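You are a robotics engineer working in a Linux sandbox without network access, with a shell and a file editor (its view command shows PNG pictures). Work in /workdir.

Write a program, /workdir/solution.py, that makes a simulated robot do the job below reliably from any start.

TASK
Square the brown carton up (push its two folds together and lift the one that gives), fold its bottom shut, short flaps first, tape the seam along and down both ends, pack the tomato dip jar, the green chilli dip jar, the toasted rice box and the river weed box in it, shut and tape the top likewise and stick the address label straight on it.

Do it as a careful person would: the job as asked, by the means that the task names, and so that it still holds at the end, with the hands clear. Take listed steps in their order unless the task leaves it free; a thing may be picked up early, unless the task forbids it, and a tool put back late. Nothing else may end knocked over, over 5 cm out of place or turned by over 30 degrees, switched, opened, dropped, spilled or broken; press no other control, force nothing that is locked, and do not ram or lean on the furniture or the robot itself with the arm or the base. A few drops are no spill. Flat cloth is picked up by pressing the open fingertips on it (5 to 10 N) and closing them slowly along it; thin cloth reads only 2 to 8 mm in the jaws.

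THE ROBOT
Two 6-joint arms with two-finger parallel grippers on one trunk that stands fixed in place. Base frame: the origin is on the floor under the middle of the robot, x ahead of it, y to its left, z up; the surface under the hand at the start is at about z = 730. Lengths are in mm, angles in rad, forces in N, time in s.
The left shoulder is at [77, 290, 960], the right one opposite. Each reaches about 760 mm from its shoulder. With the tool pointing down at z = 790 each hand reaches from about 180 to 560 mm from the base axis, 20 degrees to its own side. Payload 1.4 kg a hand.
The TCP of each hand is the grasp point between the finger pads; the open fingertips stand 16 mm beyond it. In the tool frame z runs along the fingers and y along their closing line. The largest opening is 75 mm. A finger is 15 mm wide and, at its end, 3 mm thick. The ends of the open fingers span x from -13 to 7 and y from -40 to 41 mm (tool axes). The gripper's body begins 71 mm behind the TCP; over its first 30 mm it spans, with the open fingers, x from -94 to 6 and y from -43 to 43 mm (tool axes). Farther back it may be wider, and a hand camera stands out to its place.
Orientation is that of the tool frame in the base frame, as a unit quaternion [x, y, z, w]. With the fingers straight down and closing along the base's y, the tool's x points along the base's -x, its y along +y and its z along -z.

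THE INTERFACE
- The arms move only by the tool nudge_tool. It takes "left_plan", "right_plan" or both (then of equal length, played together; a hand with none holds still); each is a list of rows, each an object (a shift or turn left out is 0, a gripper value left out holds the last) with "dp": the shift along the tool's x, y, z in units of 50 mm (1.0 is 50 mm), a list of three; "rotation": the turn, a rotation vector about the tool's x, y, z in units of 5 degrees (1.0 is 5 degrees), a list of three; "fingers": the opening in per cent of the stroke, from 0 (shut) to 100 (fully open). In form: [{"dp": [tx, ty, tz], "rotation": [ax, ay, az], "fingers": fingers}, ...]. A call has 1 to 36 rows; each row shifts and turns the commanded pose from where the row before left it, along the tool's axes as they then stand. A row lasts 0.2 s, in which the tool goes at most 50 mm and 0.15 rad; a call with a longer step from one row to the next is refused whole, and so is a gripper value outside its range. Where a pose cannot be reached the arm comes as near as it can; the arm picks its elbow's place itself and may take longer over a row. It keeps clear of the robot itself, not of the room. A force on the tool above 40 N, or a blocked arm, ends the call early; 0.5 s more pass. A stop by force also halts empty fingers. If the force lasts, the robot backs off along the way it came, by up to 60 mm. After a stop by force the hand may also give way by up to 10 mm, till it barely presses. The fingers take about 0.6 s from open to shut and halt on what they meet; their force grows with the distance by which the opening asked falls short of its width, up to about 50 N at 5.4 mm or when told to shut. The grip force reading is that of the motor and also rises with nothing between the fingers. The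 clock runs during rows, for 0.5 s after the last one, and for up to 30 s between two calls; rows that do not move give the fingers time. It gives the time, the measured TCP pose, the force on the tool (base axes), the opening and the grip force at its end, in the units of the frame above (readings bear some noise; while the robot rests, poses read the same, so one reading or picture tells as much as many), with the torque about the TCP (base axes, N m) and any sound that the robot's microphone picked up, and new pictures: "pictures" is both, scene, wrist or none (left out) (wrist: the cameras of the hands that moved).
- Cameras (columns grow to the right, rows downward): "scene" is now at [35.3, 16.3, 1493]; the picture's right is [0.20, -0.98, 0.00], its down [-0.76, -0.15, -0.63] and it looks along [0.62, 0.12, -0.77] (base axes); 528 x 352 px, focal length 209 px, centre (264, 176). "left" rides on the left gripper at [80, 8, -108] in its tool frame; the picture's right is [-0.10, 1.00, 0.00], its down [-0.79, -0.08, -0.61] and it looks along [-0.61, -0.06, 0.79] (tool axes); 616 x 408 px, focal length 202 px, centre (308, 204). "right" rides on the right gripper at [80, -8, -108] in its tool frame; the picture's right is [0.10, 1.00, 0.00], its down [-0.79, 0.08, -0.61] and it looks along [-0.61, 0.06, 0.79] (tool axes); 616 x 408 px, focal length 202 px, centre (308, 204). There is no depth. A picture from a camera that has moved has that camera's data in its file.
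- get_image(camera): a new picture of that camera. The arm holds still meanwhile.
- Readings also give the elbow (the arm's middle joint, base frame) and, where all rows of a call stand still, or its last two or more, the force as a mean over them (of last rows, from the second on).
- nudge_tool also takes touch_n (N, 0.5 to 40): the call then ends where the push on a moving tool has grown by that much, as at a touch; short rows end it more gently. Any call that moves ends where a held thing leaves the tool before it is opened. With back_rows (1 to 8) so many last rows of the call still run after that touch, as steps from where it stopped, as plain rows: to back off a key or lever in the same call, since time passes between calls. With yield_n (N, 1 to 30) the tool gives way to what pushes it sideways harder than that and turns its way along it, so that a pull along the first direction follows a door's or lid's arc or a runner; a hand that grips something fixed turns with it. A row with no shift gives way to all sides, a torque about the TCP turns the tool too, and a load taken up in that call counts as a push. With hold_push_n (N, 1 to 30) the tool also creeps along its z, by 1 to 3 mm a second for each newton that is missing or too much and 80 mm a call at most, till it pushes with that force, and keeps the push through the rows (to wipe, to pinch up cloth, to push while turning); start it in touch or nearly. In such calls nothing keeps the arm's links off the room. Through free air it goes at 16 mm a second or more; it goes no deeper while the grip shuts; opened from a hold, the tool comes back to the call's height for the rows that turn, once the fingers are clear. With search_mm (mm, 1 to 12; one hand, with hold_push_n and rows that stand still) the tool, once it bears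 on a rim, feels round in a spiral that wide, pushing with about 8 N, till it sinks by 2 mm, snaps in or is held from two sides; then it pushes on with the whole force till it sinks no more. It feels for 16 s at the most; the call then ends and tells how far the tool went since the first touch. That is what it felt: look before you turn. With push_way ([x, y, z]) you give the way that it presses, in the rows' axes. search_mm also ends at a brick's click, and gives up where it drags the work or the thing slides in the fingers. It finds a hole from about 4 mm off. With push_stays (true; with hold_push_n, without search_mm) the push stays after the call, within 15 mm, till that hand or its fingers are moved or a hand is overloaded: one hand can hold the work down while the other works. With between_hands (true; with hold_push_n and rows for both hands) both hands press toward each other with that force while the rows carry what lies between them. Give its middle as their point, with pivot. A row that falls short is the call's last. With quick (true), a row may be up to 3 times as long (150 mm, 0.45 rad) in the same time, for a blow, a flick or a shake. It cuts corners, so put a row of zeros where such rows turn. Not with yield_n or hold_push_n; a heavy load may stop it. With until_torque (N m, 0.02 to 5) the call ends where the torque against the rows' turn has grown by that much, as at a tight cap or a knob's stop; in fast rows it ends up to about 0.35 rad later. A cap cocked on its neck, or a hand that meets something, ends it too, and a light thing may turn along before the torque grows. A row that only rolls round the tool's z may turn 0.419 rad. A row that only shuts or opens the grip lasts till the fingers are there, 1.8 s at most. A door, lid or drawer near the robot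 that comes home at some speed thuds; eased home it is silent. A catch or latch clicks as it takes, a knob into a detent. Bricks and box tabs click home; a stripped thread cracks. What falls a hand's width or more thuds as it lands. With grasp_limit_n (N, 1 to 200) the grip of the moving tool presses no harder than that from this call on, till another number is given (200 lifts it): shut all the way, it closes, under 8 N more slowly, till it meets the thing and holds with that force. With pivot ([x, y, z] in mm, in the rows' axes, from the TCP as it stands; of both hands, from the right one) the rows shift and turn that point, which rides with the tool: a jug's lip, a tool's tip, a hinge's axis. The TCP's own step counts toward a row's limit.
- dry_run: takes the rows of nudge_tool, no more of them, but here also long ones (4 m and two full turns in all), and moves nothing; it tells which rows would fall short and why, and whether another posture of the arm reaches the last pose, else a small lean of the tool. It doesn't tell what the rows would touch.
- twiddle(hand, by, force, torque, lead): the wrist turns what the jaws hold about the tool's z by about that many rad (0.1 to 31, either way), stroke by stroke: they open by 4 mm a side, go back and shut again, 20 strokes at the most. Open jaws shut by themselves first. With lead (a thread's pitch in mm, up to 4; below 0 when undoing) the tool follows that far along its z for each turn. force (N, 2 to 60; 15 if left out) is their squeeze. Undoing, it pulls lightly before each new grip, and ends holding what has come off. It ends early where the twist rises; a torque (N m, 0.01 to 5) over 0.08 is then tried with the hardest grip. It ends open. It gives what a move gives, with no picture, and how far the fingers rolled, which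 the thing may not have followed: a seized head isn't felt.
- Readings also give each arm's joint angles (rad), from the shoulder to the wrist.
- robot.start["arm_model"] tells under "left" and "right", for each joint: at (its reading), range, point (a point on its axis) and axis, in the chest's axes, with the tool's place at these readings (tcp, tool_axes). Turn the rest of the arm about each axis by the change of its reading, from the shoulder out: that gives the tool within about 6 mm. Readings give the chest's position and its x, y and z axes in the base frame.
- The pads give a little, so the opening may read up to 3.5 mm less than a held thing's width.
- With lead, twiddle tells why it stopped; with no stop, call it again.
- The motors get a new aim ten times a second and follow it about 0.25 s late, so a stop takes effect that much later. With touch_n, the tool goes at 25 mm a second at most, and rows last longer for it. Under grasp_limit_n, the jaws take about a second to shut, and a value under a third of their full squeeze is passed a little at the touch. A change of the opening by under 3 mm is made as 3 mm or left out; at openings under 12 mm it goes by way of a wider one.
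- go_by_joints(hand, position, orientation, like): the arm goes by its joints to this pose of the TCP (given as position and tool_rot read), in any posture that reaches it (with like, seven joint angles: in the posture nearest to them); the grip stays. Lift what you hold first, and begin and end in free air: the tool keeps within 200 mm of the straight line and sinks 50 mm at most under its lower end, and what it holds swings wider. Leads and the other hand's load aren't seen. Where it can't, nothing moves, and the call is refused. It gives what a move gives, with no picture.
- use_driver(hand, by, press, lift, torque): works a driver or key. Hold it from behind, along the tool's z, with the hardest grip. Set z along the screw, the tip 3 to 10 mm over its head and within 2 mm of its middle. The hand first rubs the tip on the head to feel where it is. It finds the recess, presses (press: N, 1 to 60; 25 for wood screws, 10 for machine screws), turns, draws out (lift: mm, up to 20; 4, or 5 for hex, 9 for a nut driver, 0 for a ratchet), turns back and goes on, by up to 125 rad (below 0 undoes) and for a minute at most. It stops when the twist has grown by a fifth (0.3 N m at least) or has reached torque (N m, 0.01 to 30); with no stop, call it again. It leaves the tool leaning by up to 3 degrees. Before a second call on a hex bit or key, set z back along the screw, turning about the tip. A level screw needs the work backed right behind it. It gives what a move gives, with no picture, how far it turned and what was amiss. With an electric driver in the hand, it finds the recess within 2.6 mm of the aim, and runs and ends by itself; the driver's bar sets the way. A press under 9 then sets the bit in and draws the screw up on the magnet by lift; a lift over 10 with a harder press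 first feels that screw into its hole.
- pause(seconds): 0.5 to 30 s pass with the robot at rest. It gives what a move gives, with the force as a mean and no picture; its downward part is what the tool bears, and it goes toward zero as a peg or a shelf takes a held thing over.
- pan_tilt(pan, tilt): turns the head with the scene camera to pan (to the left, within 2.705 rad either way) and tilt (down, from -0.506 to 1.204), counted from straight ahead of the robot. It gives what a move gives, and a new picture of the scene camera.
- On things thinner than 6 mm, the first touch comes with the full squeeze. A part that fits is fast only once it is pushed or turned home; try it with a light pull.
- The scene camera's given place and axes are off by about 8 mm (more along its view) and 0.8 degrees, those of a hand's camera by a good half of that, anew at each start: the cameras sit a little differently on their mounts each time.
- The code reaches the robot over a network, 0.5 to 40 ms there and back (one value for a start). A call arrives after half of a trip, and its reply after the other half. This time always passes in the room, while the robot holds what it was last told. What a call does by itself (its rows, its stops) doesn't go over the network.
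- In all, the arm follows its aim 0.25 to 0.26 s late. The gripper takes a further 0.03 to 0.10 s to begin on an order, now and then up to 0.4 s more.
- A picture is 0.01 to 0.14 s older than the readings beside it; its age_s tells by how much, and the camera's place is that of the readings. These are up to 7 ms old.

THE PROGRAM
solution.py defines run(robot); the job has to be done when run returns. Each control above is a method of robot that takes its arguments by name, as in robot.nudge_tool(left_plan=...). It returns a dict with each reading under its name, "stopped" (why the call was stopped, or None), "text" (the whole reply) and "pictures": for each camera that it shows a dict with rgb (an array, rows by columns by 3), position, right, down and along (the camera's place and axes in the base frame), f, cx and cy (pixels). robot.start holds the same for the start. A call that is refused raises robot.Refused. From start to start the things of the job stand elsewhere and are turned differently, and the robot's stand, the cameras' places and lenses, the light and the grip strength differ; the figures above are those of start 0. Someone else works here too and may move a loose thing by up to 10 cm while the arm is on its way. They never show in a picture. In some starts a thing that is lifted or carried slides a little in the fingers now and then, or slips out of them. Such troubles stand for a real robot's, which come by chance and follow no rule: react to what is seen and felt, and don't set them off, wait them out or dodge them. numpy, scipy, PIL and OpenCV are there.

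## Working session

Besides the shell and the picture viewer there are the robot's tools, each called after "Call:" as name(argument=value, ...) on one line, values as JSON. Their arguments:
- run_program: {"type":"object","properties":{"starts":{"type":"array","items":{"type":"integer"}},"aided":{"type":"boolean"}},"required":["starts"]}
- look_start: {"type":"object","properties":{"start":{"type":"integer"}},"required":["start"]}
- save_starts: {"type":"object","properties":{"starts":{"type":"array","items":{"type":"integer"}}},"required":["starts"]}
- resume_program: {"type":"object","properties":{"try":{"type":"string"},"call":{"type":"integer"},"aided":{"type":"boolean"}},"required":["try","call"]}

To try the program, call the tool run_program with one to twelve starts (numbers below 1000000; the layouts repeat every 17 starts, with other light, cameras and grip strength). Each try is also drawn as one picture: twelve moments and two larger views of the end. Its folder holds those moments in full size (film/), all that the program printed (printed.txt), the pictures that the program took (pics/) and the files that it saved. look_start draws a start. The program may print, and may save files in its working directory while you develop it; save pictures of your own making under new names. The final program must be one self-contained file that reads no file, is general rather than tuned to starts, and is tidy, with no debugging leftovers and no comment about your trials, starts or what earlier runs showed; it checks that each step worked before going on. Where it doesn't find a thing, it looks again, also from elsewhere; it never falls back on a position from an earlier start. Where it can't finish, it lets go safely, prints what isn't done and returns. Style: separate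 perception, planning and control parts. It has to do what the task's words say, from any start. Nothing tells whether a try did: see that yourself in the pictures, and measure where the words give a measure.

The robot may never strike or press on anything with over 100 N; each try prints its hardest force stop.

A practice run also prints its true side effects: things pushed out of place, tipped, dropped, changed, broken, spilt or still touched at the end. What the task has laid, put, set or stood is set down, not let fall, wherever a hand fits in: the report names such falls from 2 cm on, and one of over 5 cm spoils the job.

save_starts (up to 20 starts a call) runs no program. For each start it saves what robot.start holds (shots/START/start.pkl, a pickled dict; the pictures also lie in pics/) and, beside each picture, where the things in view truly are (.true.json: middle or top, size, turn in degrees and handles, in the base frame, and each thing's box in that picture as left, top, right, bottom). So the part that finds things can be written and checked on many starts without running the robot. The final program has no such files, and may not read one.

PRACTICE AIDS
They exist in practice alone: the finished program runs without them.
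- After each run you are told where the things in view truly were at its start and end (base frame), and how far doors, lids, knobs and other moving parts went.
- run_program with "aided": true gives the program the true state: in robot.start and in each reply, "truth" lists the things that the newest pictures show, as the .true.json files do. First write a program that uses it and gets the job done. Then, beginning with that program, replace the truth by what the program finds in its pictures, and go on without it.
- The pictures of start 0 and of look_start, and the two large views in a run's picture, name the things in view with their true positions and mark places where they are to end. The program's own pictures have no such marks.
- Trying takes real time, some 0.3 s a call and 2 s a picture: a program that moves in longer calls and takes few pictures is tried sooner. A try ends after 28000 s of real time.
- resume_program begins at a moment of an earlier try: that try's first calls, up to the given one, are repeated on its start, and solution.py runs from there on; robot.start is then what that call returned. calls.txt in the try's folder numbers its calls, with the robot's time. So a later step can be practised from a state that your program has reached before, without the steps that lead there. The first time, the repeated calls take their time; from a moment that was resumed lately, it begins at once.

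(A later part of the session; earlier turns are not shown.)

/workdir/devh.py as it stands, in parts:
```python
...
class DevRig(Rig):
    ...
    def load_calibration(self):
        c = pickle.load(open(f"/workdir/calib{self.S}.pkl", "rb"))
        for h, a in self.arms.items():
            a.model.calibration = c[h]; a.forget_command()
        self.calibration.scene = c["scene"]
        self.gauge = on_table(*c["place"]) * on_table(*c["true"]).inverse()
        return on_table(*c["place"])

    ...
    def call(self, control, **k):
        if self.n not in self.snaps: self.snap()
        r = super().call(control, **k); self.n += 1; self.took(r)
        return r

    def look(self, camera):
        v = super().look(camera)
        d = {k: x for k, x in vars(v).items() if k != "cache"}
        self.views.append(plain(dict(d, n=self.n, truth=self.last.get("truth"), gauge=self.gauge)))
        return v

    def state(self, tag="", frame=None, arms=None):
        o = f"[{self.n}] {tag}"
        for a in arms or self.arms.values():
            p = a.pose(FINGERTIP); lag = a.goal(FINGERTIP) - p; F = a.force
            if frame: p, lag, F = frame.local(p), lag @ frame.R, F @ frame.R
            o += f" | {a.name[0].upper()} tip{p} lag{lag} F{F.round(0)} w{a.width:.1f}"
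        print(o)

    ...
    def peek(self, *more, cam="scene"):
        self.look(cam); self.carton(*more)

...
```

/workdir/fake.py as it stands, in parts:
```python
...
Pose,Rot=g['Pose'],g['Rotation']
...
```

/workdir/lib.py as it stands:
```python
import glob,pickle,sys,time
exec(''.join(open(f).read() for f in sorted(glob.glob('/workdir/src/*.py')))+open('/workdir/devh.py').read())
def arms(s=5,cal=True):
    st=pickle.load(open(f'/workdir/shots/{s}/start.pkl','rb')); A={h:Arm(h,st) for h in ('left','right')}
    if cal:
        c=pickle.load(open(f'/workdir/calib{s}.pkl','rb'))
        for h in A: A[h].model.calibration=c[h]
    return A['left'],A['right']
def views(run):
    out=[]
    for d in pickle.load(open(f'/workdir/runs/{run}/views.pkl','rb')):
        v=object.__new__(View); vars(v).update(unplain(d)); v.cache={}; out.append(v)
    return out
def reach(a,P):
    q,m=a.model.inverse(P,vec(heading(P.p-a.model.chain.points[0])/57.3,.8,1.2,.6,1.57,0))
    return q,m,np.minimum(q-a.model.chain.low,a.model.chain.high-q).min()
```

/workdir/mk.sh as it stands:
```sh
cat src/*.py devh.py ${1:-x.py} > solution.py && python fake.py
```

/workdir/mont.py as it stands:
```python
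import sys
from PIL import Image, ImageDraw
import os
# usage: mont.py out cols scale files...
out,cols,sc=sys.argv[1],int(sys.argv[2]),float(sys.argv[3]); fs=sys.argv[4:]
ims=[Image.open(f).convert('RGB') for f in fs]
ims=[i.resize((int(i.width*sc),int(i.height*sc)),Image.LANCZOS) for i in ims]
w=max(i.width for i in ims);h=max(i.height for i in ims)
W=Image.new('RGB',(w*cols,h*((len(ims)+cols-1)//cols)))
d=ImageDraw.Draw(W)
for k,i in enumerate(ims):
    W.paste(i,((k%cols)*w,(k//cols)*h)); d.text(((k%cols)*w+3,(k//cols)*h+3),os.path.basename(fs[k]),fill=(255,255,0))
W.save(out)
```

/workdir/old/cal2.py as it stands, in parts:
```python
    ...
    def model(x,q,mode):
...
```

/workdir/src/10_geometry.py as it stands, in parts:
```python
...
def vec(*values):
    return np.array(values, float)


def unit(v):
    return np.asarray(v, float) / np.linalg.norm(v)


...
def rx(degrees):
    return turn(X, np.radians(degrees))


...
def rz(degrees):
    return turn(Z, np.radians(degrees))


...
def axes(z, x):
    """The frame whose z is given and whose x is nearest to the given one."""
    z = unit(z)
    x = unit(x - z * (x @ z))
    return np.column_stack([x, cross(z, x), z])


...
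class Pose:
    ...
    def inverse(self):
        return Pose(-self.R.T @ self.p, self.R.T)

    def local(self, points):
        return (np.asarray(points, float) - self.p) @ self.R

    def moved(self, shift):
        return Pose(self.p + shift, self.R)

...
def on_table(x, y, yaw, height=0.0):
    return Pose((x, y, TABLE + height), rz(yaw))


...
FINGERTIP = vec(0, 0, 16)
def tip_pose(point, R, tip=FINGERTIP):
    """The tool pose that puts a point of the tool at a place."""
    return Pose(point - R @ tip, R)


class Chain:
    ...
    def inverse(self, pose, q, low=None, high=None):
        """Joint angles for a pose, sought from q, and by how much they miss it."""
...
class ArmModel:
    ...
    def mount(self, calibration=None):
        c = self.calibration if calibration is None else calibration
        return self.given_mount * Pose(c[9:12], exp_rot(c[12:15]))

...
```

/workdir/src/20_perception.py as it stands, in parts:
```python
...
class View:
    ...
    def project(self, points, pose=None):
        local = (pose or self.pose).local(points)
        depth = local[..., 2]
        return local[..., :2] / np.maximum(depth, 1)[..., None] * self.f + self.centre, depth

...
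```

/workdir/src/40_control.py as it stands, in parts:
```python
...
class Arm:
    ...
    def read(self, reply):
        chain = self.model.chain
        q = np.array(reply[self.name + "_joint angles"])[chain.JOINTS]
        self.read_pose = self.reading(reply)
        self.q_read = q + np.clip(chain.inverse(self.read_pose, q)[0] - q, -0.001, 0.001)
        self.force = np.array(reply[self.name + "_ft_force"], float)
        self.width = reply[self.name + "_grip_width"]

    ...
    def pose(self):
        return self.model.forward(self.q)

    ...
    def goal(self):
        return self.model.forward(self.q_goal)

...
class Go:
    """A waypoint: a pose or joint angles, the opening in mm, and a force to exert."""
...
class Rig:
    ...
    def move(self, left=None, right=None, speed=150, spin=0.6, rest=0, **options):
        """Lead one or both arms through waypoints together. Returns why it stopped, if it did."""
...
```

Call:
resume_program(try="015_start5", call=14, aided=true)

```text
start 5: the program ran to its end; ended at 28 s after 18 calls; force stops 0; side effects: none; picture: runs/016_start5/film.png
truly, at the start (base frame, mm): brown carton middle [442.0, -131.0, 732.0], turned -83.0 degrees; tomato dip jar middle [474.0, 133.0, 763.0], turned -75.0 degrees; brown carton inside top [400.0, -136.0, 808.0], turned -83.0 degrees; green chilli dip jar middle [381.0, 132.0, 763.0], turned -157.0 degrees; toasted rice box middle [627.0, 25.0, 750.0], turned 73.0 degrees; river weed box middle [582.0, 121.0, 747.0], turned -123.0 degrees; address label middle [736.0, 132.0, 805.0], turned -97.0 degrees; brown carton left bottom flap middle [356.0, -112.0, 738.0], turned to 0.0 degrees (shut 90.0, open 0.0); brown carton front bottom flap middle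 [356.0, -142.0, 732.0], turned to 0.0 degrees (shut 90.0, open 0.0); brown carton left wall middle [438.0, -101.0, 738.0], turned to 2.0 degrees (shut 90.0, open 0.0); brown carton back bottom flap middle [376.0, -291.0, 741.0], turned to 0.0 degrees (shut 90.0, open 0.0); black die middle [516.0, 440.0, 742.0], turned -90.0 degrees; brass die middle [516.0, 360.0, 742.0], turned -90.0 degrees; brown carton back wall middle [461.0, -280.0, 741.0], turned to 178.0 degrees (shut 90.0, open 0.0); brown carton left top flap middle [520.0, -91.0, 738.0], turned to 0.0 degrees (shut 90.0, open 0.0); brown carton front top flap middle [528.0, -120.0, 732.0], turned to 0.0 degrees (shut 90.0, open 0.0)
truly, at the end (base frame, mm): tomato dip jar middle [474.0, 133.0, 763.0], turned -75.0 degrees; brown carton inside top [402.0, -133.0, 809.0], turned -84.0 degrees; green chilli dip jar middle [381.0, 132.0, 763.0], turned -157.0 degrees; toasted rice box middle [627.0, 25.0, 750.0], turned 73.0 degrees; river weed box middle [582.0, 121.0, 747.0], turned -123.0 degrees; address label middle [736.0, 132.0, 805.0], turned -97.0 degrees; brown carton left wall middle [440.0, -99.0, 738.0], turned to 2.0 degrees (shut 90.0, open 0.0); brown carton back wall middle [460.0, -278.0, 741.0], turned to 178.0 degrees (shut 90.0, open 0.0); brown carton back bottom flap middle [374.0, -287.0, 741.0], turned to 0.1 degrees (shut 90.0, open 0.0); brown carton left bottom flap middle [358.0, -108.0, 738.0], turned to 0.0 degrees (shut 90.0, open 0.0); brown carton front bottom flap middle [358.0, -138.0, 732.0], turned to -0.0 degrees (shut 90.0, open 0.0); brown carton left top flap middle [522.0, -90.0, 738.0], turned to 0.0 degrees (shut 90.0, open 0.0); brown carton front top flap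 middle [529.0, -119.0, 732.0], turned to -0.0 degrees (shut 90.0, open 0.0); brown carton back top flap middle [546.0, -268.0, 741.0], turned to 0.1 degrees (shut 90.0, open 0.0); red tape gun middle [566.0, -437.0, 759.0], turned -1.0 degrees; label feeder middle [761.0, 128.0, 767.0], turned -97.0 degrees
truly, parts that move: brown carton left bottom flap turns from 90 (shut) to 0 (open) degrees: 0 at the start, 0 to 0 on the way, 0 at the end; brown carton front bottom flap turns from 90 (shut) to 0 (open) degrees: 0 at the start, 0 to 0 on the way, -0 at the end; brown carton left wall turns from 90 (shut) to 0 (open) degrees: 2 at the start, 2 to 14.1 on the way, 2 at the end; brown carton back bottom flap turns from 90 (shut) to 0 (open) degrees: 0 at the start, 0 to 0.1 on the way, 0.1 at the end; brown carton back wall turns from 90 (shut) to 0 (open) degrees: 178 at the start, 165.9 to 178 on the way, 178 at the end; brown carton left top flap turns from 90 (shut) to 0 (open) degrees: 0 at the start, 0 to 0 on the way, 0 at the end; brown carton front top flap turns from 90 (shut) to 0 (open) degrees: 0 at the start, 0 to 0 on the way, -0 at the end; brown carton back top flap turns from 90 (shut) to 0 (open) degrees: 0 at the start, 0 to 0.1 on the way, 0.1 at the end
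[15] F3 | L tip[-103.3    1.4   -1.4] lag[ 0.3 -1.4 -0.1] F[-3. -0.  1.] w0.0 | R tip[255.8   0.4   9.4] lag[-0.8 -0.4 -2.4] F[ 3.  1. -1.] w0.0
   C[ 434. -102.  733.] yaw-83.0 tilt0 Bb=0 Bt=0 Bw=178 Fb=0 Ft=0 Lb=0 Lt=0 Lw=2 
[17] F6 | L tip[-104.5    1.5   -1.9] lag[ 1.5 -1.5  0.4] F[-6. -0.  0.] w0.0 | R tip[256.8   1.5  12.4] lag[-1.8 -1.5 -2.4] F[ 4. -2. -1.] w0.0
   C[ 434. -102.  734.] yaw-83.0 tilt1 Bb=0 Bt=0 Bw=178 Fb=0 Ft=0 Lb=0 Lt=0 Lw=2 
[19] F9 | L tip[-105.9    0.8   -2.5] lag[ 2.9 -0.8  1. ] F[-9.  2.  0.] w0.0 | R tip[257.3   0.7  19.8] lag[-2.3 -0.7  0.2] F[ 8. -3. -0.] w0.0
   C[ 434. -102.  736.] yaw-83.0 tilt2 Bb=0 Bt=0 Bw=178 Fb=-0 Ft=0 Lb=0 Lt=0 Lw=2 
[21] F12 | L tip[-108.     0.1   -3.4] lag[ 5.  -0.1  1.9] F[-15.  -2.  -1.] w0.0 | R tip[256.3   0.1  28.7] lag[-1.3 -0.1 -3.7] F[13.  0.  0.] w0.0
   C[ 434. -102.  732.] yaw-83.0 tilt0 Bb=0 Bt=0 Bw=169 Fb=-0 Ft=0 Lb=0 Lt=0 Lw=11 Rb=-0 
[23] F15 | L tip[-109.2   -1.    -4.1] lag[6.2 1.  2.6] F[-14.   1.   2.] w0.0 | R tip[257.    0.6  32.4] lag[-2.  -0.6 -7.4] F[14. -1.  2.] w0.0
   C[ 434. -102.  732.] yaw-83.0 tilt0 Bb=0 Bt=0 Bw=167 Fb=-0 Ft=0 Lb=0 Lt=0 Lw=13 Rb=-0 
[25] F18 | L tip[-111.2   -1.7   -5.4] lag[8.2 1.7 3.9] F[-19.  -0.   1.] w0.0 | R tip[256.9   1.   36.1] lag[ -1.9  -1.  -11.1] F[18. -2.  1.] w0.0
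   C[ 433. -102.  732.] yaw-83.0 tilt0 Bb=0 Bt=0 Bw=166 Fb=0 Ft=0 Lb=0 Lt=0 Lw=14 Rb=-0 
   >> stops so far: 1
   STOP stopped in row 3 (left hand): the arm was blocked (hand on something outside); the commanded pose is now the measured one
[27] F22 | L tip[-102.8    1.    -1.5] lag[0. 0. 0.] F[-4. -0.  5.] w0.0 | R tip[258.1   3.   38. ] lag[0. 0. 0.] F[-0. -0.  1.] w0.0
   C[ 434. -103.  732.] yaw-83.0 tilt0 Bb=0 Bt=0 Bw=178 Fb=-0 Ft=-0 Lb=0 Lt=0 Lw=2 
   >> stops so far: 1
[29] F26 | L tip[ 46.5  -1.3 115.3] lag[-149.5    1.3 -116.8] F[ 1.  1. -1.] w0.0 | R tip[ 97.5 -27.1 100.2] lag[157.5  27.1 -75.2] F[0. 0. 1.] w0.0
   C[ 439. -131.  732.] yaw-84.0 tilt0 Bb=0 Bt=0 Bw=178 Fb=-0 Ft=-0 Lb=0 Lt=0 Lw=2 
calls 32
```

```bash
cd /workdir && cat > x.py <<'EOF'
RESUME=('016_start5',22)
def main(b):
    L,R=b.left,b.right; C,RL,RR=[b.mem[k] for k in('C','RL','RR')]
    tl=lambda x,z: tip_pose(C((x,0,z)),RL); tr=lambda x,z,r=RR: tip_pose(C((x,0,z)),r)
    ex=C.R[:,0]
    arc=lambda t,d=0: tr(106+d+150*np.cos(np.radians(t)),.5+150*np.sin(np.radians(t)))
    for F,ts in ((6,(14,20)),(3,(30,40)),(2,(50,60)),(1.5,(70,80)),(1,(90,)),(1,(100,))):
        b.move(left=[Go(tl(-103,-1.5),push=F*ex-.5*Z) for t in ts],right=[Go(arc(t),push=-F*ex) for t in ts],speed=80); b.state(f'F{F} {ts[-1]}',C); b.peek()
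    b.look('left');b.look('right')
    b.move(right=Go(arc(100,60),push=0*Z),left=Go(tl(-103,-1.5),push=0*Z),speed=30); b.peek(); b.call('pause',seconds=5); b.peek()
EOF
./mk.sh
```

```text
ok
calls 40
```

Call:
resume_program(try="016_start5", call=22, aided=true)

```text
start 5: the program ran to its end; ended at 37 s after 18 calls; force stops 0; side effects: none; picture: runs/017_start5/film.png
truly, at the start (base frame, mm): brown carton middle [442.0, -131.0, 732.0], turned -83.0 degrees; tomato dip jar middle [474.0, 133.0, 763.0], turned -75.0 degrees; brown carton inside top [400.0, -136.0, 808.0], turned -83.0 degrees; green chilli dip jar middle [381.0, 132.0, 763.0], turned -157.0 degrees; toasted rice box middle [627.0, 25.0, 750.0], turned 73.0 degrees; river weed box middle [582.0, 121.0, 747.0], turned -123.0 degrees; address label middle [736.0, 132.0, 805.0], turned -97.0 degrees; brown carton left bottom flap middle [356.0, -112.0, 738.0], turned to 0.0 degrees (shut 90.0, open 0.0); brown carton front bottom flap middle [356.0, -142.0, 732.0], turned to 0.0 degrees (shut 90.0, open 0.0); brown carton left wall middle [438.0, -101.0, 738.0], turned to 2.0 degrees (shut 90.0, open 0.0); brown carton back bottom flap middle [376.0, -291.0, 741.0], turned to 0.0 degrees (shut 90.0, open 0.0); black die middle [516.0, 440.0, 742.0], turned -90.0 degrees; brass die middle [516.0, 360.0, 742.0], turned -90.0 degrees; brown carton back wall middle [461.0, -280.0, 741.0], turned to 178.0 degrees (shut 90.0, open 0.0); brown carton left top flap middle [520.0, -91.0, 738.0], turned to 0.0 degrees (shut 90.0, open 0.0); brown carton front top flap middle [528.0, -120.0, 732.0], turned to 0.0 degrees (shut 90.0, open 0.0)
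truly, at the end (base frame, mm): tomato dip jar middle [474.0, 133.0, 763.0], turned -75.0 degrees; brown carton inside top [398.0, -106.0, 808.0], turned -83.0 degrees; green chilli dip jar middle [381.0, 132.0, 763.0], turned -157.0 degrees; toasted rice box middle [627.0, 25.0, 750.0], turned 73.0 degrees; river weed box middle [582.0, 121.0, 747.0], turned -123.0 degrees; address label middle [736.0, 132.0, 805.0], turned -97.0 degrees; brown carton back wall middle [453.0, -208.0, 840.0], turned to 136.1 degrees (shut 90.0, open 0.0); brown carton left wall middle [433.0, -49.0, 787.0], turned to 43.9 degrees (shut 90.0, open 0.0); brown carton back top flap middle [539.0, -197.0, 840.0], turned to 0.0 degrees (shut 90.0, open 0.0); brown carton left top flap middle [515.0, -39.0, 786.0], turned to 1.5 degrees (shut 90.0, open 0.0); brown carton left bottom flap middle [351.0, -59.0, 787.0], turned to 0.0 degrees (shut 90.0, open 0.0); brown carton back bottom flap middle [367.0, -219.0, 840.0], turned to 0.0 degrees (shut 90.0, open 0.0); brown carton right wall middle [460.0, -260.0, 784.0], turned to 43.9 degrees (shut 90.0, open 0.0); brown carton right top flap middle [541.0, -250.0, 784.0], turned to -0.0 degrees (shut 90.0, open 0.0); brown carton right bottom flap middle [378.0, -270.0, 784.0], turned to -0.0 degrees (shut 90.0, open 0.0); brown carton front bottom flap middle [354.0, -112.0, 732.0], turned to 0.1 degrees (shut 90.0, open 0.0)
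truly, parts that move: brown carton left bottom flap turns from 90 (shut) to 0 (open) degrees: 0 at the start, 0 to 0 on the way, 0 at the end; brown carton front bottom flap turns from 90 (shut) to 0 (open) degrees: 0 at the start, 0 to 0.1 on the way, 0.1 at the end; brown carton left wall turns from 90 (shut) to 0 (open) degrees: 2 at the start, 2 to 105.9 on the way, 43.9 at the end; brown carton back bottom flap turns from 90 (shut) to 0 (open) degrees: 0 at the start, 0 to 0 on the way, 0 at the end; brown carton back wall turns from 90 (shut) to 0 (open) degrees: 178 at the start, 74.1 to 178 on the way, 136.1 at the end; brown carton left top flap turns from 90 (shut) to 0 (open) degrees: 0 at the start, 0 to 4.3 on the way, 1.5 at the end; brown carton front top flap turns from 90 (shut) to 0 (open) degrees: 0 at the start, 0 to 0 on the way, 0 at the end; brown carton right wall turns from 90 (shut) to 0 (open) degrees: 2 at the start, 2 to 105.9 on the way, 43.9 at the end
[23] F6 20 | L tip[-104.3    1.4   -1.8] lag[ 1.3 -1.4  0.3] F[-5.  1.  1.] w0.0 | R tip[251.8  -1.   53.3] lag[-4.8  1.  -1.5] F[ 7. -0. -0.] w0.0
   C[ 433. -102.  740.] yaw-83.0 tilt4 Bb=0 Bt=0 Bw=170 Fb=-0 Lb=0 Lt=0 Lw=10 Rb=-0 Rw=10 
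[25] F3 40 | L tip[-103.     1.8   -1.5] lag[-0.  -1.8 -0. ] F[-3. -1.  2.] w0.0 | R tip[241.8   5.6  98.7] lag[-20.9  -5.6  -1.8] F[7. 1. 1.] w0.0
   C[435. -99. 754.] yaw-82.0 tilt12 Bb=0 Bt=0 Bw=171 Fb=-0 Lb=0 Lt=0 Lw=9 Rb=-0 Rw=9 
[27] F2 60 | L tip[-102.9    2.4   -1.1] lag[-0.1 -2.4 -0.4] F[-2. -1.  2.] w0.0 | R tip[214.6  12.  135.3] lag[-33.6 -12.   -4.9] F[5. 2. 3.] w0.0
   C[ 437. -100.  747.] yaw-81.0 tilt8 Bb=0 Bt=0 Bw=144 Fb=-0 Lb=0 Lt=0 Lw=36 Rb=-0 Rw=36 
[29] F1.5 80 | L tip[-102.7    2.4   -1. ] lag[-0.3 -2.4 -0.5] F[-1.  0.  2.] w0.0 | R tip[139.3   2.6 151.4] lag[-7.3 -2.6 -3.1] F[3. 1. 1.] w0.0
   C[ 435. -102.  734.] yaw-83.0 tilt0 Bb=0 Bt=0 Bw=102 Fb=-0 Lb=0 Lt=0 Lw=78 Rb=-0 Rw=78 
[31] F1 90 | L tip[-102.8    2.1   -1.3] lag[-0.2 -2.1 -0.2] F[-1.  0.  1.] w0.0 | R tip[115.    1.6 153.3] lag[-9.  -1.6 -2.8] F[4. 3. 1.] w0.0
   C[ 435. -103.  733.] yaw-83.0 tilt1 Bb=0 Bt=0 Bw=92 Fb=0 Lb=0 Lt=2 Lw=88 Rb=-0 Rw=88 
[33] F1 100 | L tip[-103.     2.1   -1.4] lag[-0.  -2.1 -0.1] F[-2. -0.  2.] w0.0 | R tip[ 94.6  -0.9 150.9] lag[-14.6   0.9  -2.7] F[4. 1. 1.] w0.0
   C[ 435. -128.  736.] yaw-84.0 tilt1 Bb=0 Bt=0 Bw=74 Fb=0 Lb=0 Lt=4 Lw=106 Rb=-0 Rw=106 
   C[ 434. -104.  732.] yaw-83.0 tilt0 Bb=0 Bt=0 Bw=130 Fb=0 Lb=0 Lt=2 Lw=50 Rb=-0 Rt=-0 Rw=50 
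   C[ 434. -104.  732.] yaw-83.0 tilt0 Bb=0 Bt=0 Bw=136 Lb=0 Lt=2 Lw=44 Rb=-0 Rt=-0 Rw=44 
calls 40
```

```bash
cd /workdir && cat > x.py <<'EOF'
RESUME=('017_start5',32)
def main(b):
    L,R=b.left,b.right; C,RL,RR=[b.mem[k] for k in('C','RL','RR')]
    tl=lambda x,z: tip_pose(C((x,0,z)),RL); tr=lambda x,z,r=RR: tip_pose(C((x,0,z)),r)
    ex=C.R[:,0]
    arc=lambda t,d=0,h=0: tr(106+d+150*np.cos(np.radians(t)),.5+h+150*np.sin(np.radians(t)))
    b.move(right=Go(arc(92),push=-2*ex-5*Z)); b.state('press',C); b.peek()
    b.move(left=[Go(tl(-112,0),push=0*Z),tl(-170,100),tl(-220,220)]); b.peek()
    b.look('right')
    for t in (105,120,135):
        b.move(right=Go(arc(t),push=-1*ex-5*Z),speed=60); b.state(f'{t}',C); b.peek()
    b.move(right=Go(arc(135,0,90),push=0*Z),speed=40); b.peek(); b.call('pause',seconds=5); b.peek()
EOF
./mk.sh
```

```text
ok
calls 47
```

Call:
resume_program(try="017_start5", call=32, aided=true)

```text
start 5: the program ran to its end; ended at 44 s after 15 calls; force stops 0; side effects: none; picture: runs/018_start5/film.png
truly, at the start (base frame, mm): brown carton middle [442.0, -131.0, 732.0], turned -83.0 degrees; tomato dip jar middle [474.0, 133.0, 763.0], turned -75.0 degrees; brown carton inside top [400.0, -136.0, 808.0], turned -83.0 degrees; green chilli dip jar middle [381.0, 132.0, 763.0], turned -157.0 degrees; toasted rice box middle [627.0, 25.0, 750.0], turned 73.0 degrees; river weed box middle [582.0, 121.0, 747.0], turned -123.0 degrees; address label middle [736.0, 132.0, 805.0], turned -97.0 degrees; brown carton left bottom flap middle [356.0, -112.0, 738.0], turned to 0.0 degrees (shut 90.0, open 0.0); brown carton front bottom flap middle [356.0, -142.0, 732.0], turned to 0.0 degrees (shut 90.0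, open 0.0); brown carton left wall middle [438.0, -101.0, 738.0], turned to 2.0 degrees (shut 90.0, open 0.0); brown carton back bottom flap middle [376.0, -291.0, 741.0], turned to 0.0 degrees (shut 90.0, open 0.0); black die middle [516.0, 440.0, 742.0], turned -90.0 degrees; brass die middle [516.0, 360.0, 742.0], turned -90.0 degrees; brown carton back wall middle [461.0, -280.0, 741.0], turned to 178.0 degrees (shut 90.0, open 0.0); brown carton left top flap middle [520.0, -91.0, 738.0], turned to 0.0 degrees (shut 90.0, open 0.0); brown carton front top flap middle [528.0, -120.0, 732.0], turned to 0.0 degrees (shut 90.0, open 0.0)
truly, at the end (base frame, mm): brown carton middle [431.0, -27.0, 732.0], turned -82.0 degrees; tomato dip jar middle [474.0, 133.0, 763.0], turned -75.0 degrees; brown carton inside top [389.0, -33.0, 808.0], turned -82.0 degrees; green chilli dip jar middle [381.0, 132.0, 763.0], turned -157.0 degrees; toasted rice box middle [627.0, 25.0, 750.0], turned 73.0 degrees; river weed box middle [582.0, 121.0, 747.0], turned -123.0 degrees; address label middle [736.0, 132.0, 805.0], turned -97.0 degrees; brown carton back wall middle [448.0, -153.0, 815.0], turned to 148.2 degrees (shut 90.0, open 0.0); brown carton back bottom flap middle [363.0, -165.0, 815.0], turned to 0.0 degrees (shut 90.0, open 0.0); brown carton back top flap middle [534.0, -141.0, 815.0], turned to 0.0 degrees (shut 90.0, open 0.0); brown carton left wall middle [425.0, 15.0, 775.0], turned to 31.8 degrees (shut 90.0, open 0.0); brown carton right bottom flap middle [373.0, -206.0, 772.0], turned to -0.0 degrees (shut 90.0, open 0.0); brown carton left bottom flap middle [344.0, 4.0, 775.0], turned to 0.0 degrees (shut 90.0, open 0.0); brown carton left top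 flap middle [507.0, 26.0, 774.0], turned to 1.3 degrees (shut 90.0, open 0.0); brown carton front bottom flap middle [346.0, -39.0, 732.0], turned to 0.2 degrees (shut 90.0, open 0.0); copper die middle [516.0, 280.0, 742.0], turned -90.0 degrees
truly, parts that move: brown carton left bottom flap turns from 90 (shut) to 0 (open) degrees: 0 at the start, 0 to 0 on the way, 0 at the end; brown carton front bottom flap turns from 90 (shut) to 0 (open) degrees: 0 at the start, 0 to 0.2 on the way, 0.2 at the end; brown carton left wall turns from 90 (shut) to 0 (open) degrees: 2 at the start, 2 to 87.8 on the way, 31.8 at the end; brown carton back bottom flap turns from 90 (shut) to 0 (open) degrees: 0 at the start, 0 to 0 on the way, 0 at the end; brown carton back wall turns from 90 (shut) to 0 (open) degrees: 178 at the start, 92.2 to 178 on the way, 148.2 at the end; brown carton left top flap turns from 90 (shut) to 0 (open) degrees: 0 at the start, 0 to 2.5 on the way, 1.3 at the end; brown carton front top flap turns from 90 (shut) to 0 (open) degrees: 0 at the start, 0 to 0 on the way, 0 at the end; brown carton right wall turns from 90 (shut) to 0 (open) degrees: 11 at the start, 9.1 to 87.8 on the way, 31.8 at the end
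[33] press | L tip[-103.1    2.    -1.4] lag[ 0.1 -2.  -0.1] F[-3.  1.  2.] w0.0 | R tip[114.7   2.8 152.1] lag[-13.9  -2.8  -1.7] F[ 5. -1.  6.] w0.0
   C[ 434. -104.  733.] yaw-83.0 tilt1 Bb=0 Bt=0 Bw=92 Fb=0 Lb=0 Lt=2 Lw=88 Rb=-0 Rw=88 
   C[426. -30. 732.] yaw-82.0 tilt0 Bb=0 Bt=0 Bw=148 Fb=0 Lb=0 Lt=1 Lw=32 Rb=-0 Rw=32 
[38] 105 | L tip[-218.8    1.2  216. ] lag[-1.2 -1.2  4. ] F[-0. -2. -1.] w0.0 | R tip[ 68.5   1.6 137.3] lag[-1.3 -1.6  8. ] F[ 0. -1.  0.] w0.0
   C[426. -30. 732.] yaw-82.0 tilt0 Bb=0 Bt=0 Bw=148 Fb=0 Lb=0 Lw=32 Rb=-0 Rt=-0 Rw=32 
[40] 120 | L tip[-218.7    1.2  216.1] lag[-1.3 -1.2  3.9] F[-0.  0.  0.] w0.0 | R tip[ 32.2   0.7 122.9] lag[-1.2 -0.7  7.5] F[ 1. -2.  0.] w0.0
   C[426. -30. 732.] yaw-82.0 tilt0 Bb=0 Bt=0 Bw=148 Fb=0 Lb=0 Lw=32 Rb=-0 Rt=-0 Rw=32 
[42] 135 | L tip[-218.6    1.8  216.3] lag[-1.4 -1.8  3.6] F[ 0.  1. -1.] w0.0 | R tip[ 2.5  1.2 98. ] lag[-2.6 -1.2  8.5] F[ 1. -1.  0.] w0.0
   C[426. -30. 732.] yaw-82.0 tilt0 Bb=0 Bt=0 Bw=148 Fb=0 Lb=0 Lw=32 Rb=-0 Rt=-0 Rw=32 
   C[426. -30. 732.] yaw-82.0 tilt0 Bb=0 Bt=0 Bw=148 Lb=0 Lt=1 Lw=32 Rb=-0 Rt=-0 Rw=32 
   C[426. -30. 732.] yaw-82.0 tilt0 Bb=0 Bt=0 Bw=148 Lb=0 Lt=1 Lw=32 Rb=-0 Rt=-0 Rw=32 
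calls 47
```

```bash
cd /workdir && cat > x.py <<'EOF'
RESUME=('017_start5',34)
def main(b):
    L,R=b.left,b.right; C,RL,RR=[b.mem[k] for k in('C','RL','RR')]
    tl=lambda x,z: tip_pose(C((x,0,z)),RL); tr=lambda x,z,r=RR: tip_pose(C((x,0,z)),r)
    ex=C.R[:,0]
    b.move(right=Go(tr(90,135),push=-1*ex-3*Z),speed=40); b.state('press',C); b.peek()
    b.move(right=Go(tr(90,115),push=-3*Z),speed=40); b.state('press',C); b.peek()
    b.move(left=[Go(tl(-140,15),push=0*Z),tl(-190,100),tl(-240,220)]); b.peek()
    for z in (80,50,20):
        b.move(right=Go(tr(90,z)),speed=60); b.state(f'{z}',C); b.peek()
    b.move(right=Go(tr(100,190),push=0*Z),speed=30); b.peek(); b.call('pause',seconds=5); b.peek(); b.call('pause',seconds=25); b.peek()
EOF
./mk.sh
```

```text
ok
calls 52
```

Call:
resume_program(try="017_start5", call=34, aided=true)

```text
start 5: the program ran to its end; ended at 75 s after 18 calls; force stops 0; side effects: none; picture: runs/019_start5/film.png
truly, at the start (base frame, mm): brown carton middle [442.0, -131.0, 732.0], turned -83.0 degrees; tomato dip jar middle [474.0, 133.0, 763.0], turned -75.0 degrees; brown carton inside top [400.0, -136.0, 808.0], turned -83.0 degrees; green chilli dip jar middle [381.0, 132.0, 763.0], turned -157.0 degrees; toasted rice box middle [627.0, 25.0, 750.0], turned 73.0 degrees; river weed box middle [582.0, 121.0, 747.0], turned -123.0 degrees; address label middle [736.0, 132.0, 805.0], turned -97.0 degrees; brown carton left bottom flap middle [356.0, -112.0, 738.0], turned to 0.0 degrees (shut 90.0, open 0.0); brown carton front bottom flap middle [356.0, -142.0, 732.0], turned to 0.0 degrees (shut 90.0, open 0.0); brown carton left wall middle [438.0, -101.0, 738.0], turned to 2.0 degrees (shut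 90.0, open 0.0); brown carton back bottom flap middle [376.0, -291.0, 741.0], turned to 0.0 degrees (shut 90.0, open 0.0); black die middle [516.0, 440.0, 742.0], turned -90.0 degrees; brass die middle [516.0, 360.0, 742.0], turned -90.0 degrees; brown carton back wall middle [461.0, -280.0, 741.0], turned to 178.0 degrees (shut 90.0, open 0.0); brown carton left top flap middle [520.0, -91.0, 738.0], turned to 0.0 degrees (shut 90.0, open 0.0); brown carton front top flap middle [528.0, -120.0, 732.0], turned to 0.0 degrees (shut 90.0, open 0.0)
truly, at the end (base frame, mm): brown carton middle [434.0, -105.0, 732.0], turned -83.0 degrees; tomato dip jar middle [474.0, 133.0, 763.0], turned -75.0 degrees; green chilli dip jar middle [381.0, 132.0, 763.0], turned -157.0 degrees; toasted rice box middle [627.0, 25.0, 750.0], turned 73.0 degrees; river weed box middle [582.0, 121.0, 747.0], turned -123.0 degrees; address label middle [736.0, 132.0, 805.0], turned -97.0 degrees; brown carton back wall middle [434.0, -112.0, 885.0], turned to 92.8 degrees (shut 90.0, open 0.0); brown carton right wall middle [447.0, -214.0, 809.0], turned to 87.2 degrees (shut 90.0, open 0.0); brown carton back top flap middle [520.0, -101.0, 885.0], turned to 0.0 degrees (shut 90.0, open 0.0); brown carton back bottom flap middle [349.0, -122.0, 885.0], turned to 0.0 degrees (shut 90.0, open 0.0); brown carton right top flap middle [529.0, -204.0, 808.0], turned to -0.0 degrees (shut 90.0, open 0.0); brown carton right bottom flap middle [366.0, -224.0, 808.0], turned to -0.0 degrees (shut 90.0, open 0.0); brown carton left wall middle [421.0, -2.0, 809.0], turned to 87.2 degrees (shut 90.0, open 0.0); brown carton left top flap middle [503.0, 8.0, 809.0], turned to 1.1 degrees (shut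 90.0, open 0.0); brown carton left bottom flap middle [339.0, -12.0, 809.0], turned to -0.0 degrees (shut 90.0, open 0.0); brown carton front bottom flap middle [348.0, -115.0, 732.0], turned to 0.0 degrees (shut 90.0, open 0.0)
truly, parts that move: brown carton left bottom flap turns from 90 (shut) to 0 (open) degrees: 0 at the start, 0 to 0 on the way, -0 at the end; brown carton front bottom flap turns from 90 (shut) to 0 (open) degrees: 0 at the start, 0 to 0 on the way, 0 at the end; brown carton left wall turns from 90 (shut) to 0 (open) degrees: 2 at the start, 2 to 135 on the way, 87.2 at the end; brown carton back bottom flap turns from 90 (shut) to 0 (open) degrees: 0 at the start, 0 to 0 on the way, 0 at the end; brown carton back wall turns from 90 (shut) to 0 (open) degrees: 178 at the start, 45 to 178 on the way, 92.8 at the end; brown carton left top flap turns from 90 (shut) to 0 (open) degrees: 0 at the start, 0 to 4.3 on the way, 1.1 at the end; brown carton front top flap turns from 90 (shut) to 0 (open) degrees: 0 at the start, 0 to 0 on the way, 0 at the end; brown carton right wall turns from 90 (shut) to 0 (open) degrees: 87.5 at the start, 87.2 to 135 on the way, 87.2 at the end
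[35] press | L tip[-103.2    2.8   -1.4] lag[ 0.2 -2.8 -0.1] F[-3. -2.  3.] w0.0 | R tip[ 91.2  -1.7 147.6] lag[ -1.2   1.7 -12.6] F[3. 1. 6.] w0.0
   C[ 435. -130.  735.] yaw-84.0 tilt2 Bb=0 Bt=0 Bw=72 Fb=0 Lb=0 Lt=4 Lw=108 Rb=-0 Rt=-0 Rw=108 
[37] press | L tip[-103.7    3.    -1.3] lag[ 0.7 -3.  -0.2] F[-3.  0.  2.] w0.0 | R tip[ 84.   2. 139.] lag[  6.  -2. -24.] F[1. 0. 7.] w0.0
   C[ 436. -144.  738.] yaw-85.0 tilt3 Bb=0 Bt=0 Bw=60 Fb=0 Lb=0 Lt=4 Lw=120 Rb=-0 Rt=-0 Rw=120 
   C[ 436. -144.  732.] yaw-85.0 tilt0 Bb=0 Bt=0 Bw=63 Fb=0 Lb=0 Lt=1 Lw=117 Rb=-0 Rt=-0 Rw=117 
[41] 80 | L tip[-238.3    1.6  214. ] lag[-1.7 -1.6  6. ] F[-0.  1.  0.] w0.0 | R tip[90.4  2.1 84.2] lag[-0.4 -2.1 -4.2] F[ 1. -0.  2.] w0.0
   C[ 436. -150.  732.] yaw-84.0 tilt0 Bb=0 Bt=0 Bw=49 Fb=0 Lt=1 Lw=131 Rb=-0 Rt=-0 Rw=131 
[43] 50 | L tip[-238.3    1.6  214.1] lag[-1.7 -1.6  5.9] F[-1. -0. -1.] w0.0 | R tip[90.9  3.3 69.9] lag[ -0.9  -3.3 -19.9] F[ 0. -1.  7.] w0.0
   C[ 436. -150.  732.] yaw-84.0 tilt0 Bb=0 Bt=0 Bw=45 Fb=0 Lt=1 Lw=135 Rb=-0 Rt=-0 Rw=135 
[45] 20 | L tip[-238.3    1.6  214.1] lag[-1.7 -1.6  5.9] F[-1. -0. -0.] w0.0 | R tip[94.8  4.5 66.3] lag[ -4.8  -4.5 -46.3] F[ 4. -1. 18.] w0.0
   C[ 436. -149.  732.] yaw-84.0 tilt0 Bb=0 Bt=0 Bw=45 Fb=0 Lt=1 Lw=135 Rb=-0 Rt=-0 Rw=135 
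   C[ 429. -108.  732.] yaw-83.0 tilt0 Bb=0 Bt=0 Bw=93 Fb=0 Lb=-0 Lt=1 Lw=87 Rb=-0 Rt=-0 Rw=87 
   C[ 429. -108.  732.] yaw-83.0 tilt0 Bb=0 Bt=0 Bw=93 Fb=0 Lb=-0 Lt=1 Lw=87 Rb=-0 Rt=-0 Rw=87 
   C[ 429. -108.  732.] yaw-83.0 tilt0 Bb=0 Bt=0 Bw=93 Fb=0 Lb=-0 Lt=1 Lw=87 Rb=-0 Rt=-0 Rw=87 
calls 52
```

```bash
cd /workdir
cat > x.py <<'EOF'
def aim(arm,eye,target,near):
    """tool pose that puts the camera at eye with target 22deg above the picture's middle"""
    z=unit(target-eye); R=axes(z,near); R=R@rx(-22)
    return Pose(eye,R)*arm.model.mount().inverse()
def main(b):
    C=b.load_calibration(); L,R=b.left,b.right
    g=b.gauge((566,-437,759)); rng=np.random.default_rng(0)
    for tgt,d in ((g,(-60,0,260)),(g+(90,0,0),(-30,0,200)),(g+(110,0,0),(-60,-130,130)),(g+(110,0,0),(-60,160,150)),(g+(110,-20,0),(-120,-170,70)),(g+(120,0,0),(40,130,190)),(g+(120,0,0),(30,-110,170))):
        best=None
        for a in range(0,360,10):
            P=aim(R,tgt+d,tgt,rz(a)@X)
            if P(FINGERTIP)[2]<815 or P((-94,0,-60))[2]<830: continue
            q,m=R.model.inverse(P,vec(0,.8,1.2,.6,1.57,0),margin=.05)
            if m<1 and (best is None or P(FINGERTIP)[2]>best[0]): best=(P(FINGERTIP)[2],q)
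        if best is None: print('!! none',d); continue
        b.move(right=[Go(R.goal.moved(Z*0)),Go(best[1],0)],speed=250,spin=.7); b.look('right')
    print(b.T['red tape gun'])
EOF
./mk.sh
```

```text
Traceback (most recent call last):
  File "solution.py", line 783, in run
    try: main(b)
         ~~~~^^^
  File "solution.py", line 806, in main
    print(b.T['red tape gun'])
          ~~~^^^^^^^^^^^^^^^^
KeyError: 'red tape gun'
calls 10

!! none (40, 130, 190)
!! none (30, -110, 170)
calls 10
```

Call:
run_program(starts=[5], aided=true)

```text
start 5: the program ran to its end; ended at 17 s after 10 calls; force stops 0; side effects: none; picture: runs/020_start5/film.png
truly, at the start (base frame, mm): brown carton middle [442.0, -131.0, 732.0], turned -83.0 degrees; tomato dip jar middle [474.0, 133.0, 763.0], turned -75.0 degrees; brown carton inside top [400.0, -136.0, 808.0], turned -83.0 degrees; green chilli dip jar middle [381.0, 132.0, 763.0], turned -157.0 degrees; toasted rice box middle [627.0, 25.0, 750.0], turned 73.0 degrees; river weed box middle [582.0, 121.0, 747.0], turned -123.0 degrees; address label middle [736.0, 132.0, 805.0], turned -97.0 degrees; brown carton left bottom flap middle [356.0, -112.0, 738.0], turned to 0.0 degrees (shut 90.0, open 0.0); brown carton front bottom flap middle [356.0, -142.0, 732.0], turned to 0.0 degrees (shut 90.0, open 0.0); brown carton left wall middle [438.0, -101.0, 738.0], turned to 2.0 degrees (shut 90.0, open 0.0); brown carton back bottom flap middle [376.0, -291.0, 741.0], turned to 0.0 degrees (shut 90.0, open 0.0); black die middle [516.0, 440.0, 742.0], turned -90.0 degrees; brass die middle [516.0, 360.0, 742.0], turned -90.0 degrees; brown carton back wall middle [461.0, -280.0,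 741.0], turned to 178.0 degrees (shut 90.0, open 0.0); brown carton left top flap middle [520.0, -91.0, 738.0], turned to 0.0 degrees (shut 90.0, open 0.0); brown carton front top flap middle [528.0, -120.0, 732.0], turned to 0.0 degrees (shut 90.0, open 0.0)
truly, at the end (base frame, mm): brown carton middle [442.0, -131.0, 732.0], turned -83.0 degrees; tomato dip jar middle [474.0, 133.0, 763.0], turned -75.0 degrees; brown carton inside top [400.0, -136.0, 808.0], turned -83.0 degrees; green chilli dip jar middle [381.0, 132.0, 763.0], turned -157.0 degrees; toasted rice box middle [627.0, 25.0, 750.0], turned 73.0 degrees; river weed box middle [582.0, 121.0, 747.0], turned -123.0 degrees; address label middle [736.0, 132.0, 805.0], turned -97.0 degrees; red tape gun middle [566.0, -437.0, 759.0], turned -1.0 degrees; brown carton back top flap middle [547.0, -269.0, 741.0], turned to 0.0 degrees (shut 90.0, open 0.0); brown carton back wall middle [461.0, -280.0, 741.0], turned to 178.0 degrees (shut 90.0, open 0.0); black die middle [516.0, 440.0, 742.0], turned -90.0 degrees; brown carton back bottom flap middle [376.0, -291.0, 741.0], turned to 0.0 degrees (shut 90.0, open 0.0); brass die middle [516.0, 360.0, 742.0], turned -90.0 degrees; copper die middle [516.0, 280.0, 742.0], turned -90.0 degrees; carton leaflet middle [897.0, -211.0, 863.0], turned -89.0 degrees; wing nut middle [611.0, 440.0, 740.0], turned -90.0 degrees
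truly, parts that move: brown carton left bottom flap turns from 90 (shut) to 0 (open) degrees: 0 at the start, 0 to 0 on the way, 0 at the end; brown carton front bottom flap turns from 90 (shut) to 0 (open) degrees: 0 at the start, 0 to 0 on the way, 0 at the end; brown carton left wall turns from 90 (shut) to 0 (open) degrees: 2 at the start, 2 to 2 on the way, 2 at the end; brown carton back bottom flap turns from 90 (shut) to 0 (open) degrees: 0 at the start, 0 to 0 on the way, 0 at the end; brown carton back wall turns from 90 (shut) to 0 (open) degrees: 178 at the start, 178 to 178 on the way, 178 at the end; brown carton left top flap turns from 90 (shut) to 0 (open) degrees: 0 at the start, 0 to 0 on the way, 0 at the end; brown carton front top flap turns from 90 (shut) to 0 (open) degrees: 0 at the start, 0 to 0 on the way, 0 at the end; brown carton back top flap turns from 90 (shut) to 0 (open) degrees: 0 at the start, 0 to 0 on the way, 0 at the end
!! none (40, 130, 190)
!! none (30, -110, 170)
{'name': 'red tape gun', 'centre': [566.0, -437.0, 759.0], 'size': [307.0, 125.0, 58.0], 'yaw': -1.0, 'tilt': 0, 'foot_top_z': [730.0, 788.0], 'handles': [[472.0, -452.0, 759.0]]}
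calls 10
```

```bash
cd /workdir && d=$(ls -d runs/*/ | tail -1); python mont.py pics/a.png 2 1.3 $(ls $d/pics/*right.png | tail -5)
```

```text
(no output)
```

View /workdir/pics/a.png

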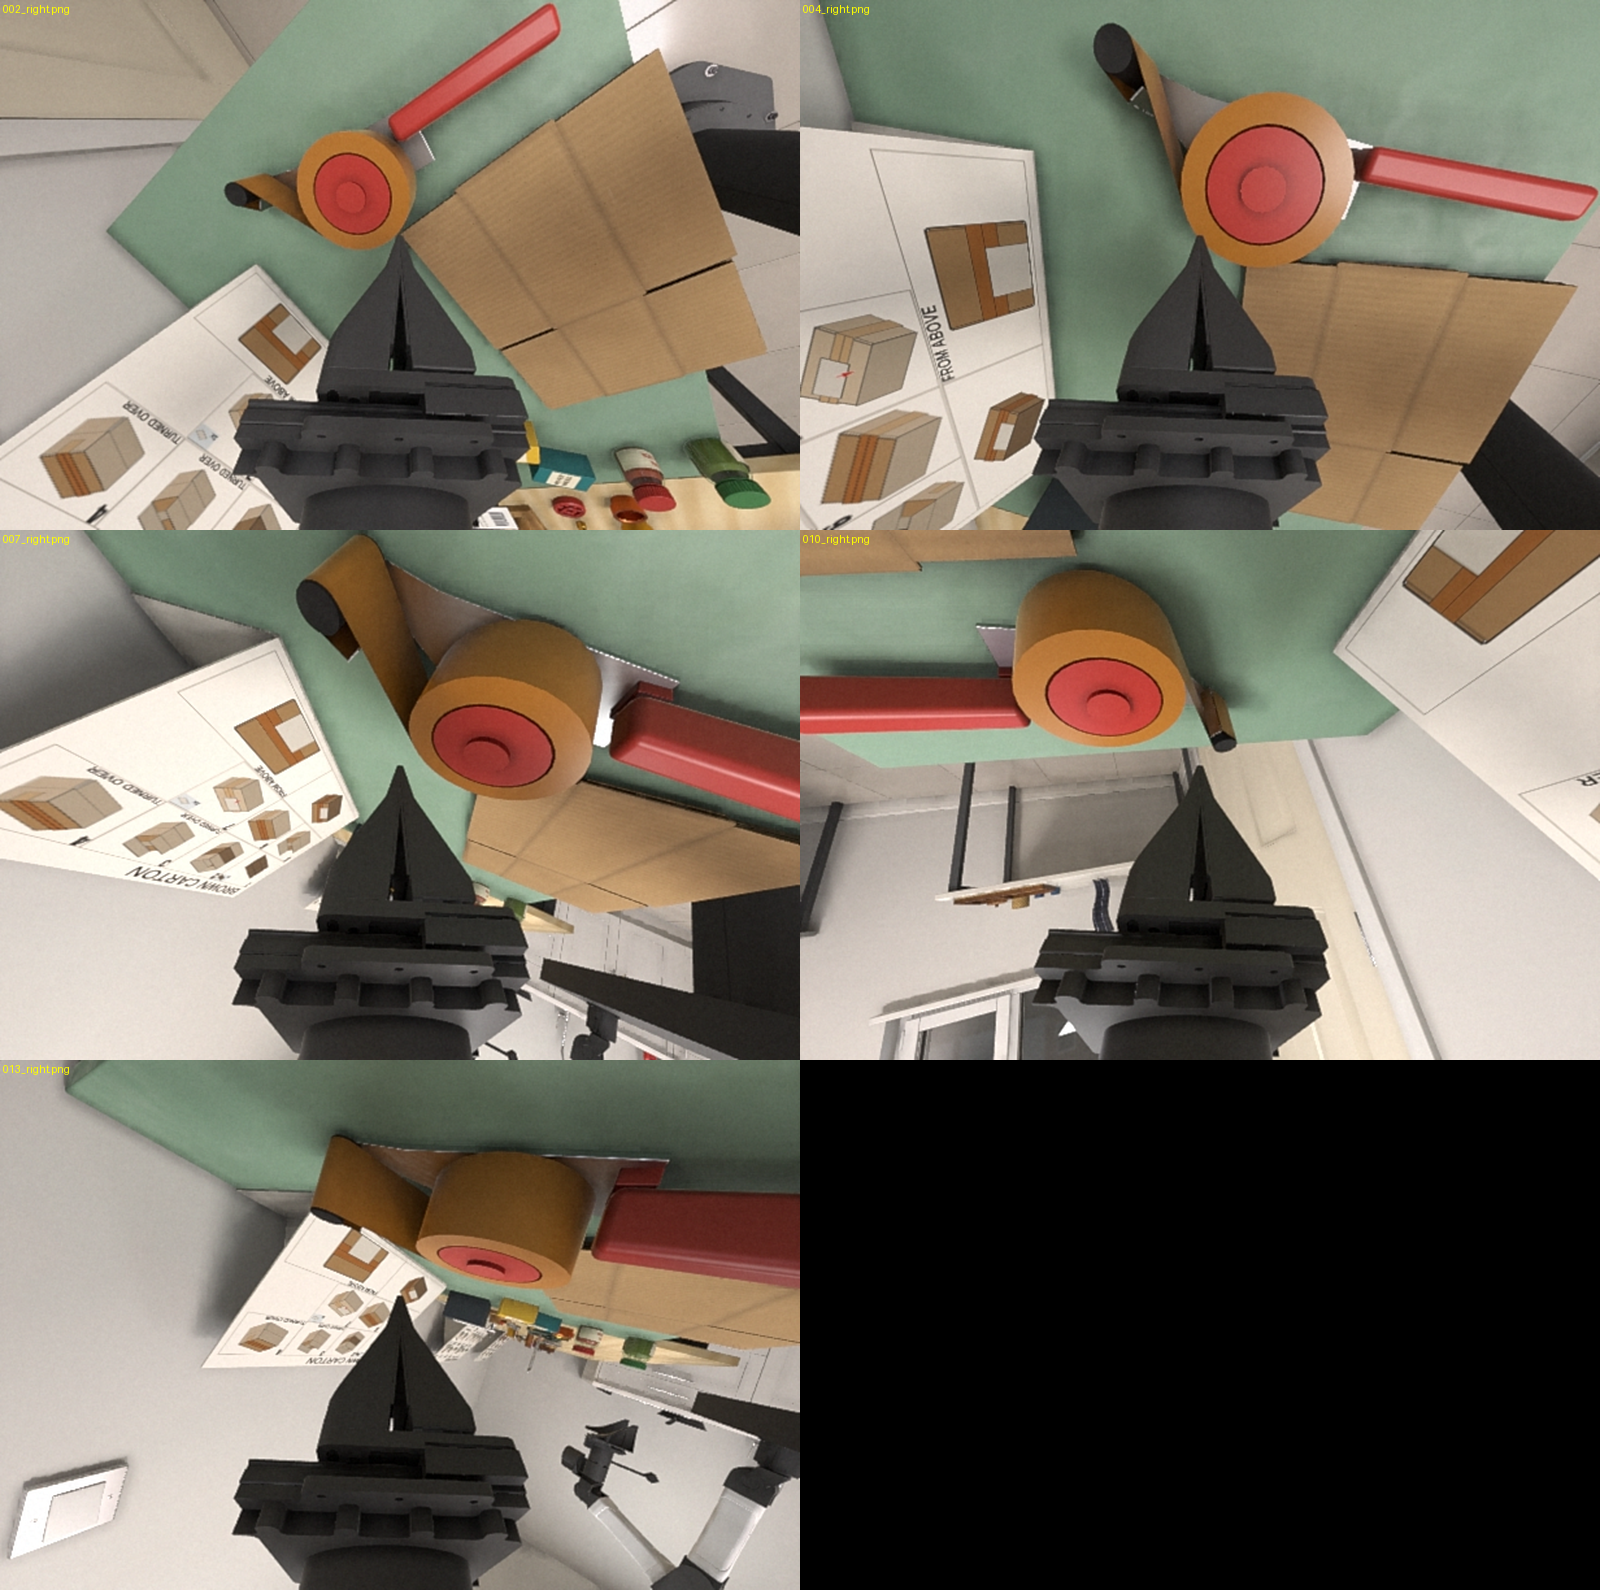

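```bash
cd /workdir && cat >> lib.py <<'EOF'
def rect(v,F,xr,yr,z=0,sc=3,g=20):
    """picture of view v on plane z of frame F; x right, y up"""
    xs=np.arange(xr[0],xr[1],1/sc); ys=np.arange(yr[1],yr[0],-1/sc)
    P=np.stack([*np.meshgrid(xs,ys),np.full((len(ys),len(xs)),z)],-1)
    uv=(v.project(F(P))[0]-.5).astype(np.float32)
    im=cv2.remap(np.ascontiguousarray(v.rgb[...,::-1]),uv[...,0],uv[...,1],cv2.INTER_CUBIC)
    if not g: return im
    ov=im.copy()
    for x in range(int(np.ceil(xr[0]/g))*g,int(xr[1]),g):
        u=int((x-xr[0])*sc); cv2.line(ov,(u,0),(u,im.shape[0]),(0,255,255),1); cv2.putText(im,str(x),(u+1,10),0,.35,(255,0,0))
    for y in range(int(np.ceil(yr[0]/g))*g,int(yr[1]),g):
        u=int((yr[1]-y)*sc); cv2.line(ov,(0,u),(im.shape[1],u),(0,255,255),1); cv2.putText(im,str(y),(0,u-1),0,.35,(255,0,0))
    return cv2.addWeighted(ov,.25,im,.75,0)
EOF
python - <<'EOF'
exec(open('lib.py').read())
V=views('020_start5'); G=V[0].gauge*on_table(566,-437,-1)
ims=[rect(V[1],G,(-170,170),(-80,80),z,sc=2.2) for z in (55,)]+[rect(V[0],G,(-170,170),(-80,80),z,sc=2.2) for z in (45,)]
b=[rect(V[1],G,(85,170),(-80,5),55,sc=4.4,g=10),rect(V[2],G,(85,170),(-80,5),55,sc=4.4,g=10)]
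a=np.vstack(ims); b=np.vstack(b); h=max(len(a),len(b))
cv2.imwrite('pics/a.png',np.hstack([np.pad(a,((0,h-len(a)),(0,0),(0,0))),np.pad(b,((0,h-len(b)),(0,0),(0,0)))]))
print([G.local(v.pose.p) for v in V])
EOF
```

```text
[array([-62.4,   3.4, 289.2]), array([ 58.3,  -1.2, 231.4]), array([  51.8, -127.8,  163.3]), array([ 49.3, 159.5, 184.8]), array([  -8.1, -188.7,  105.4])]
```

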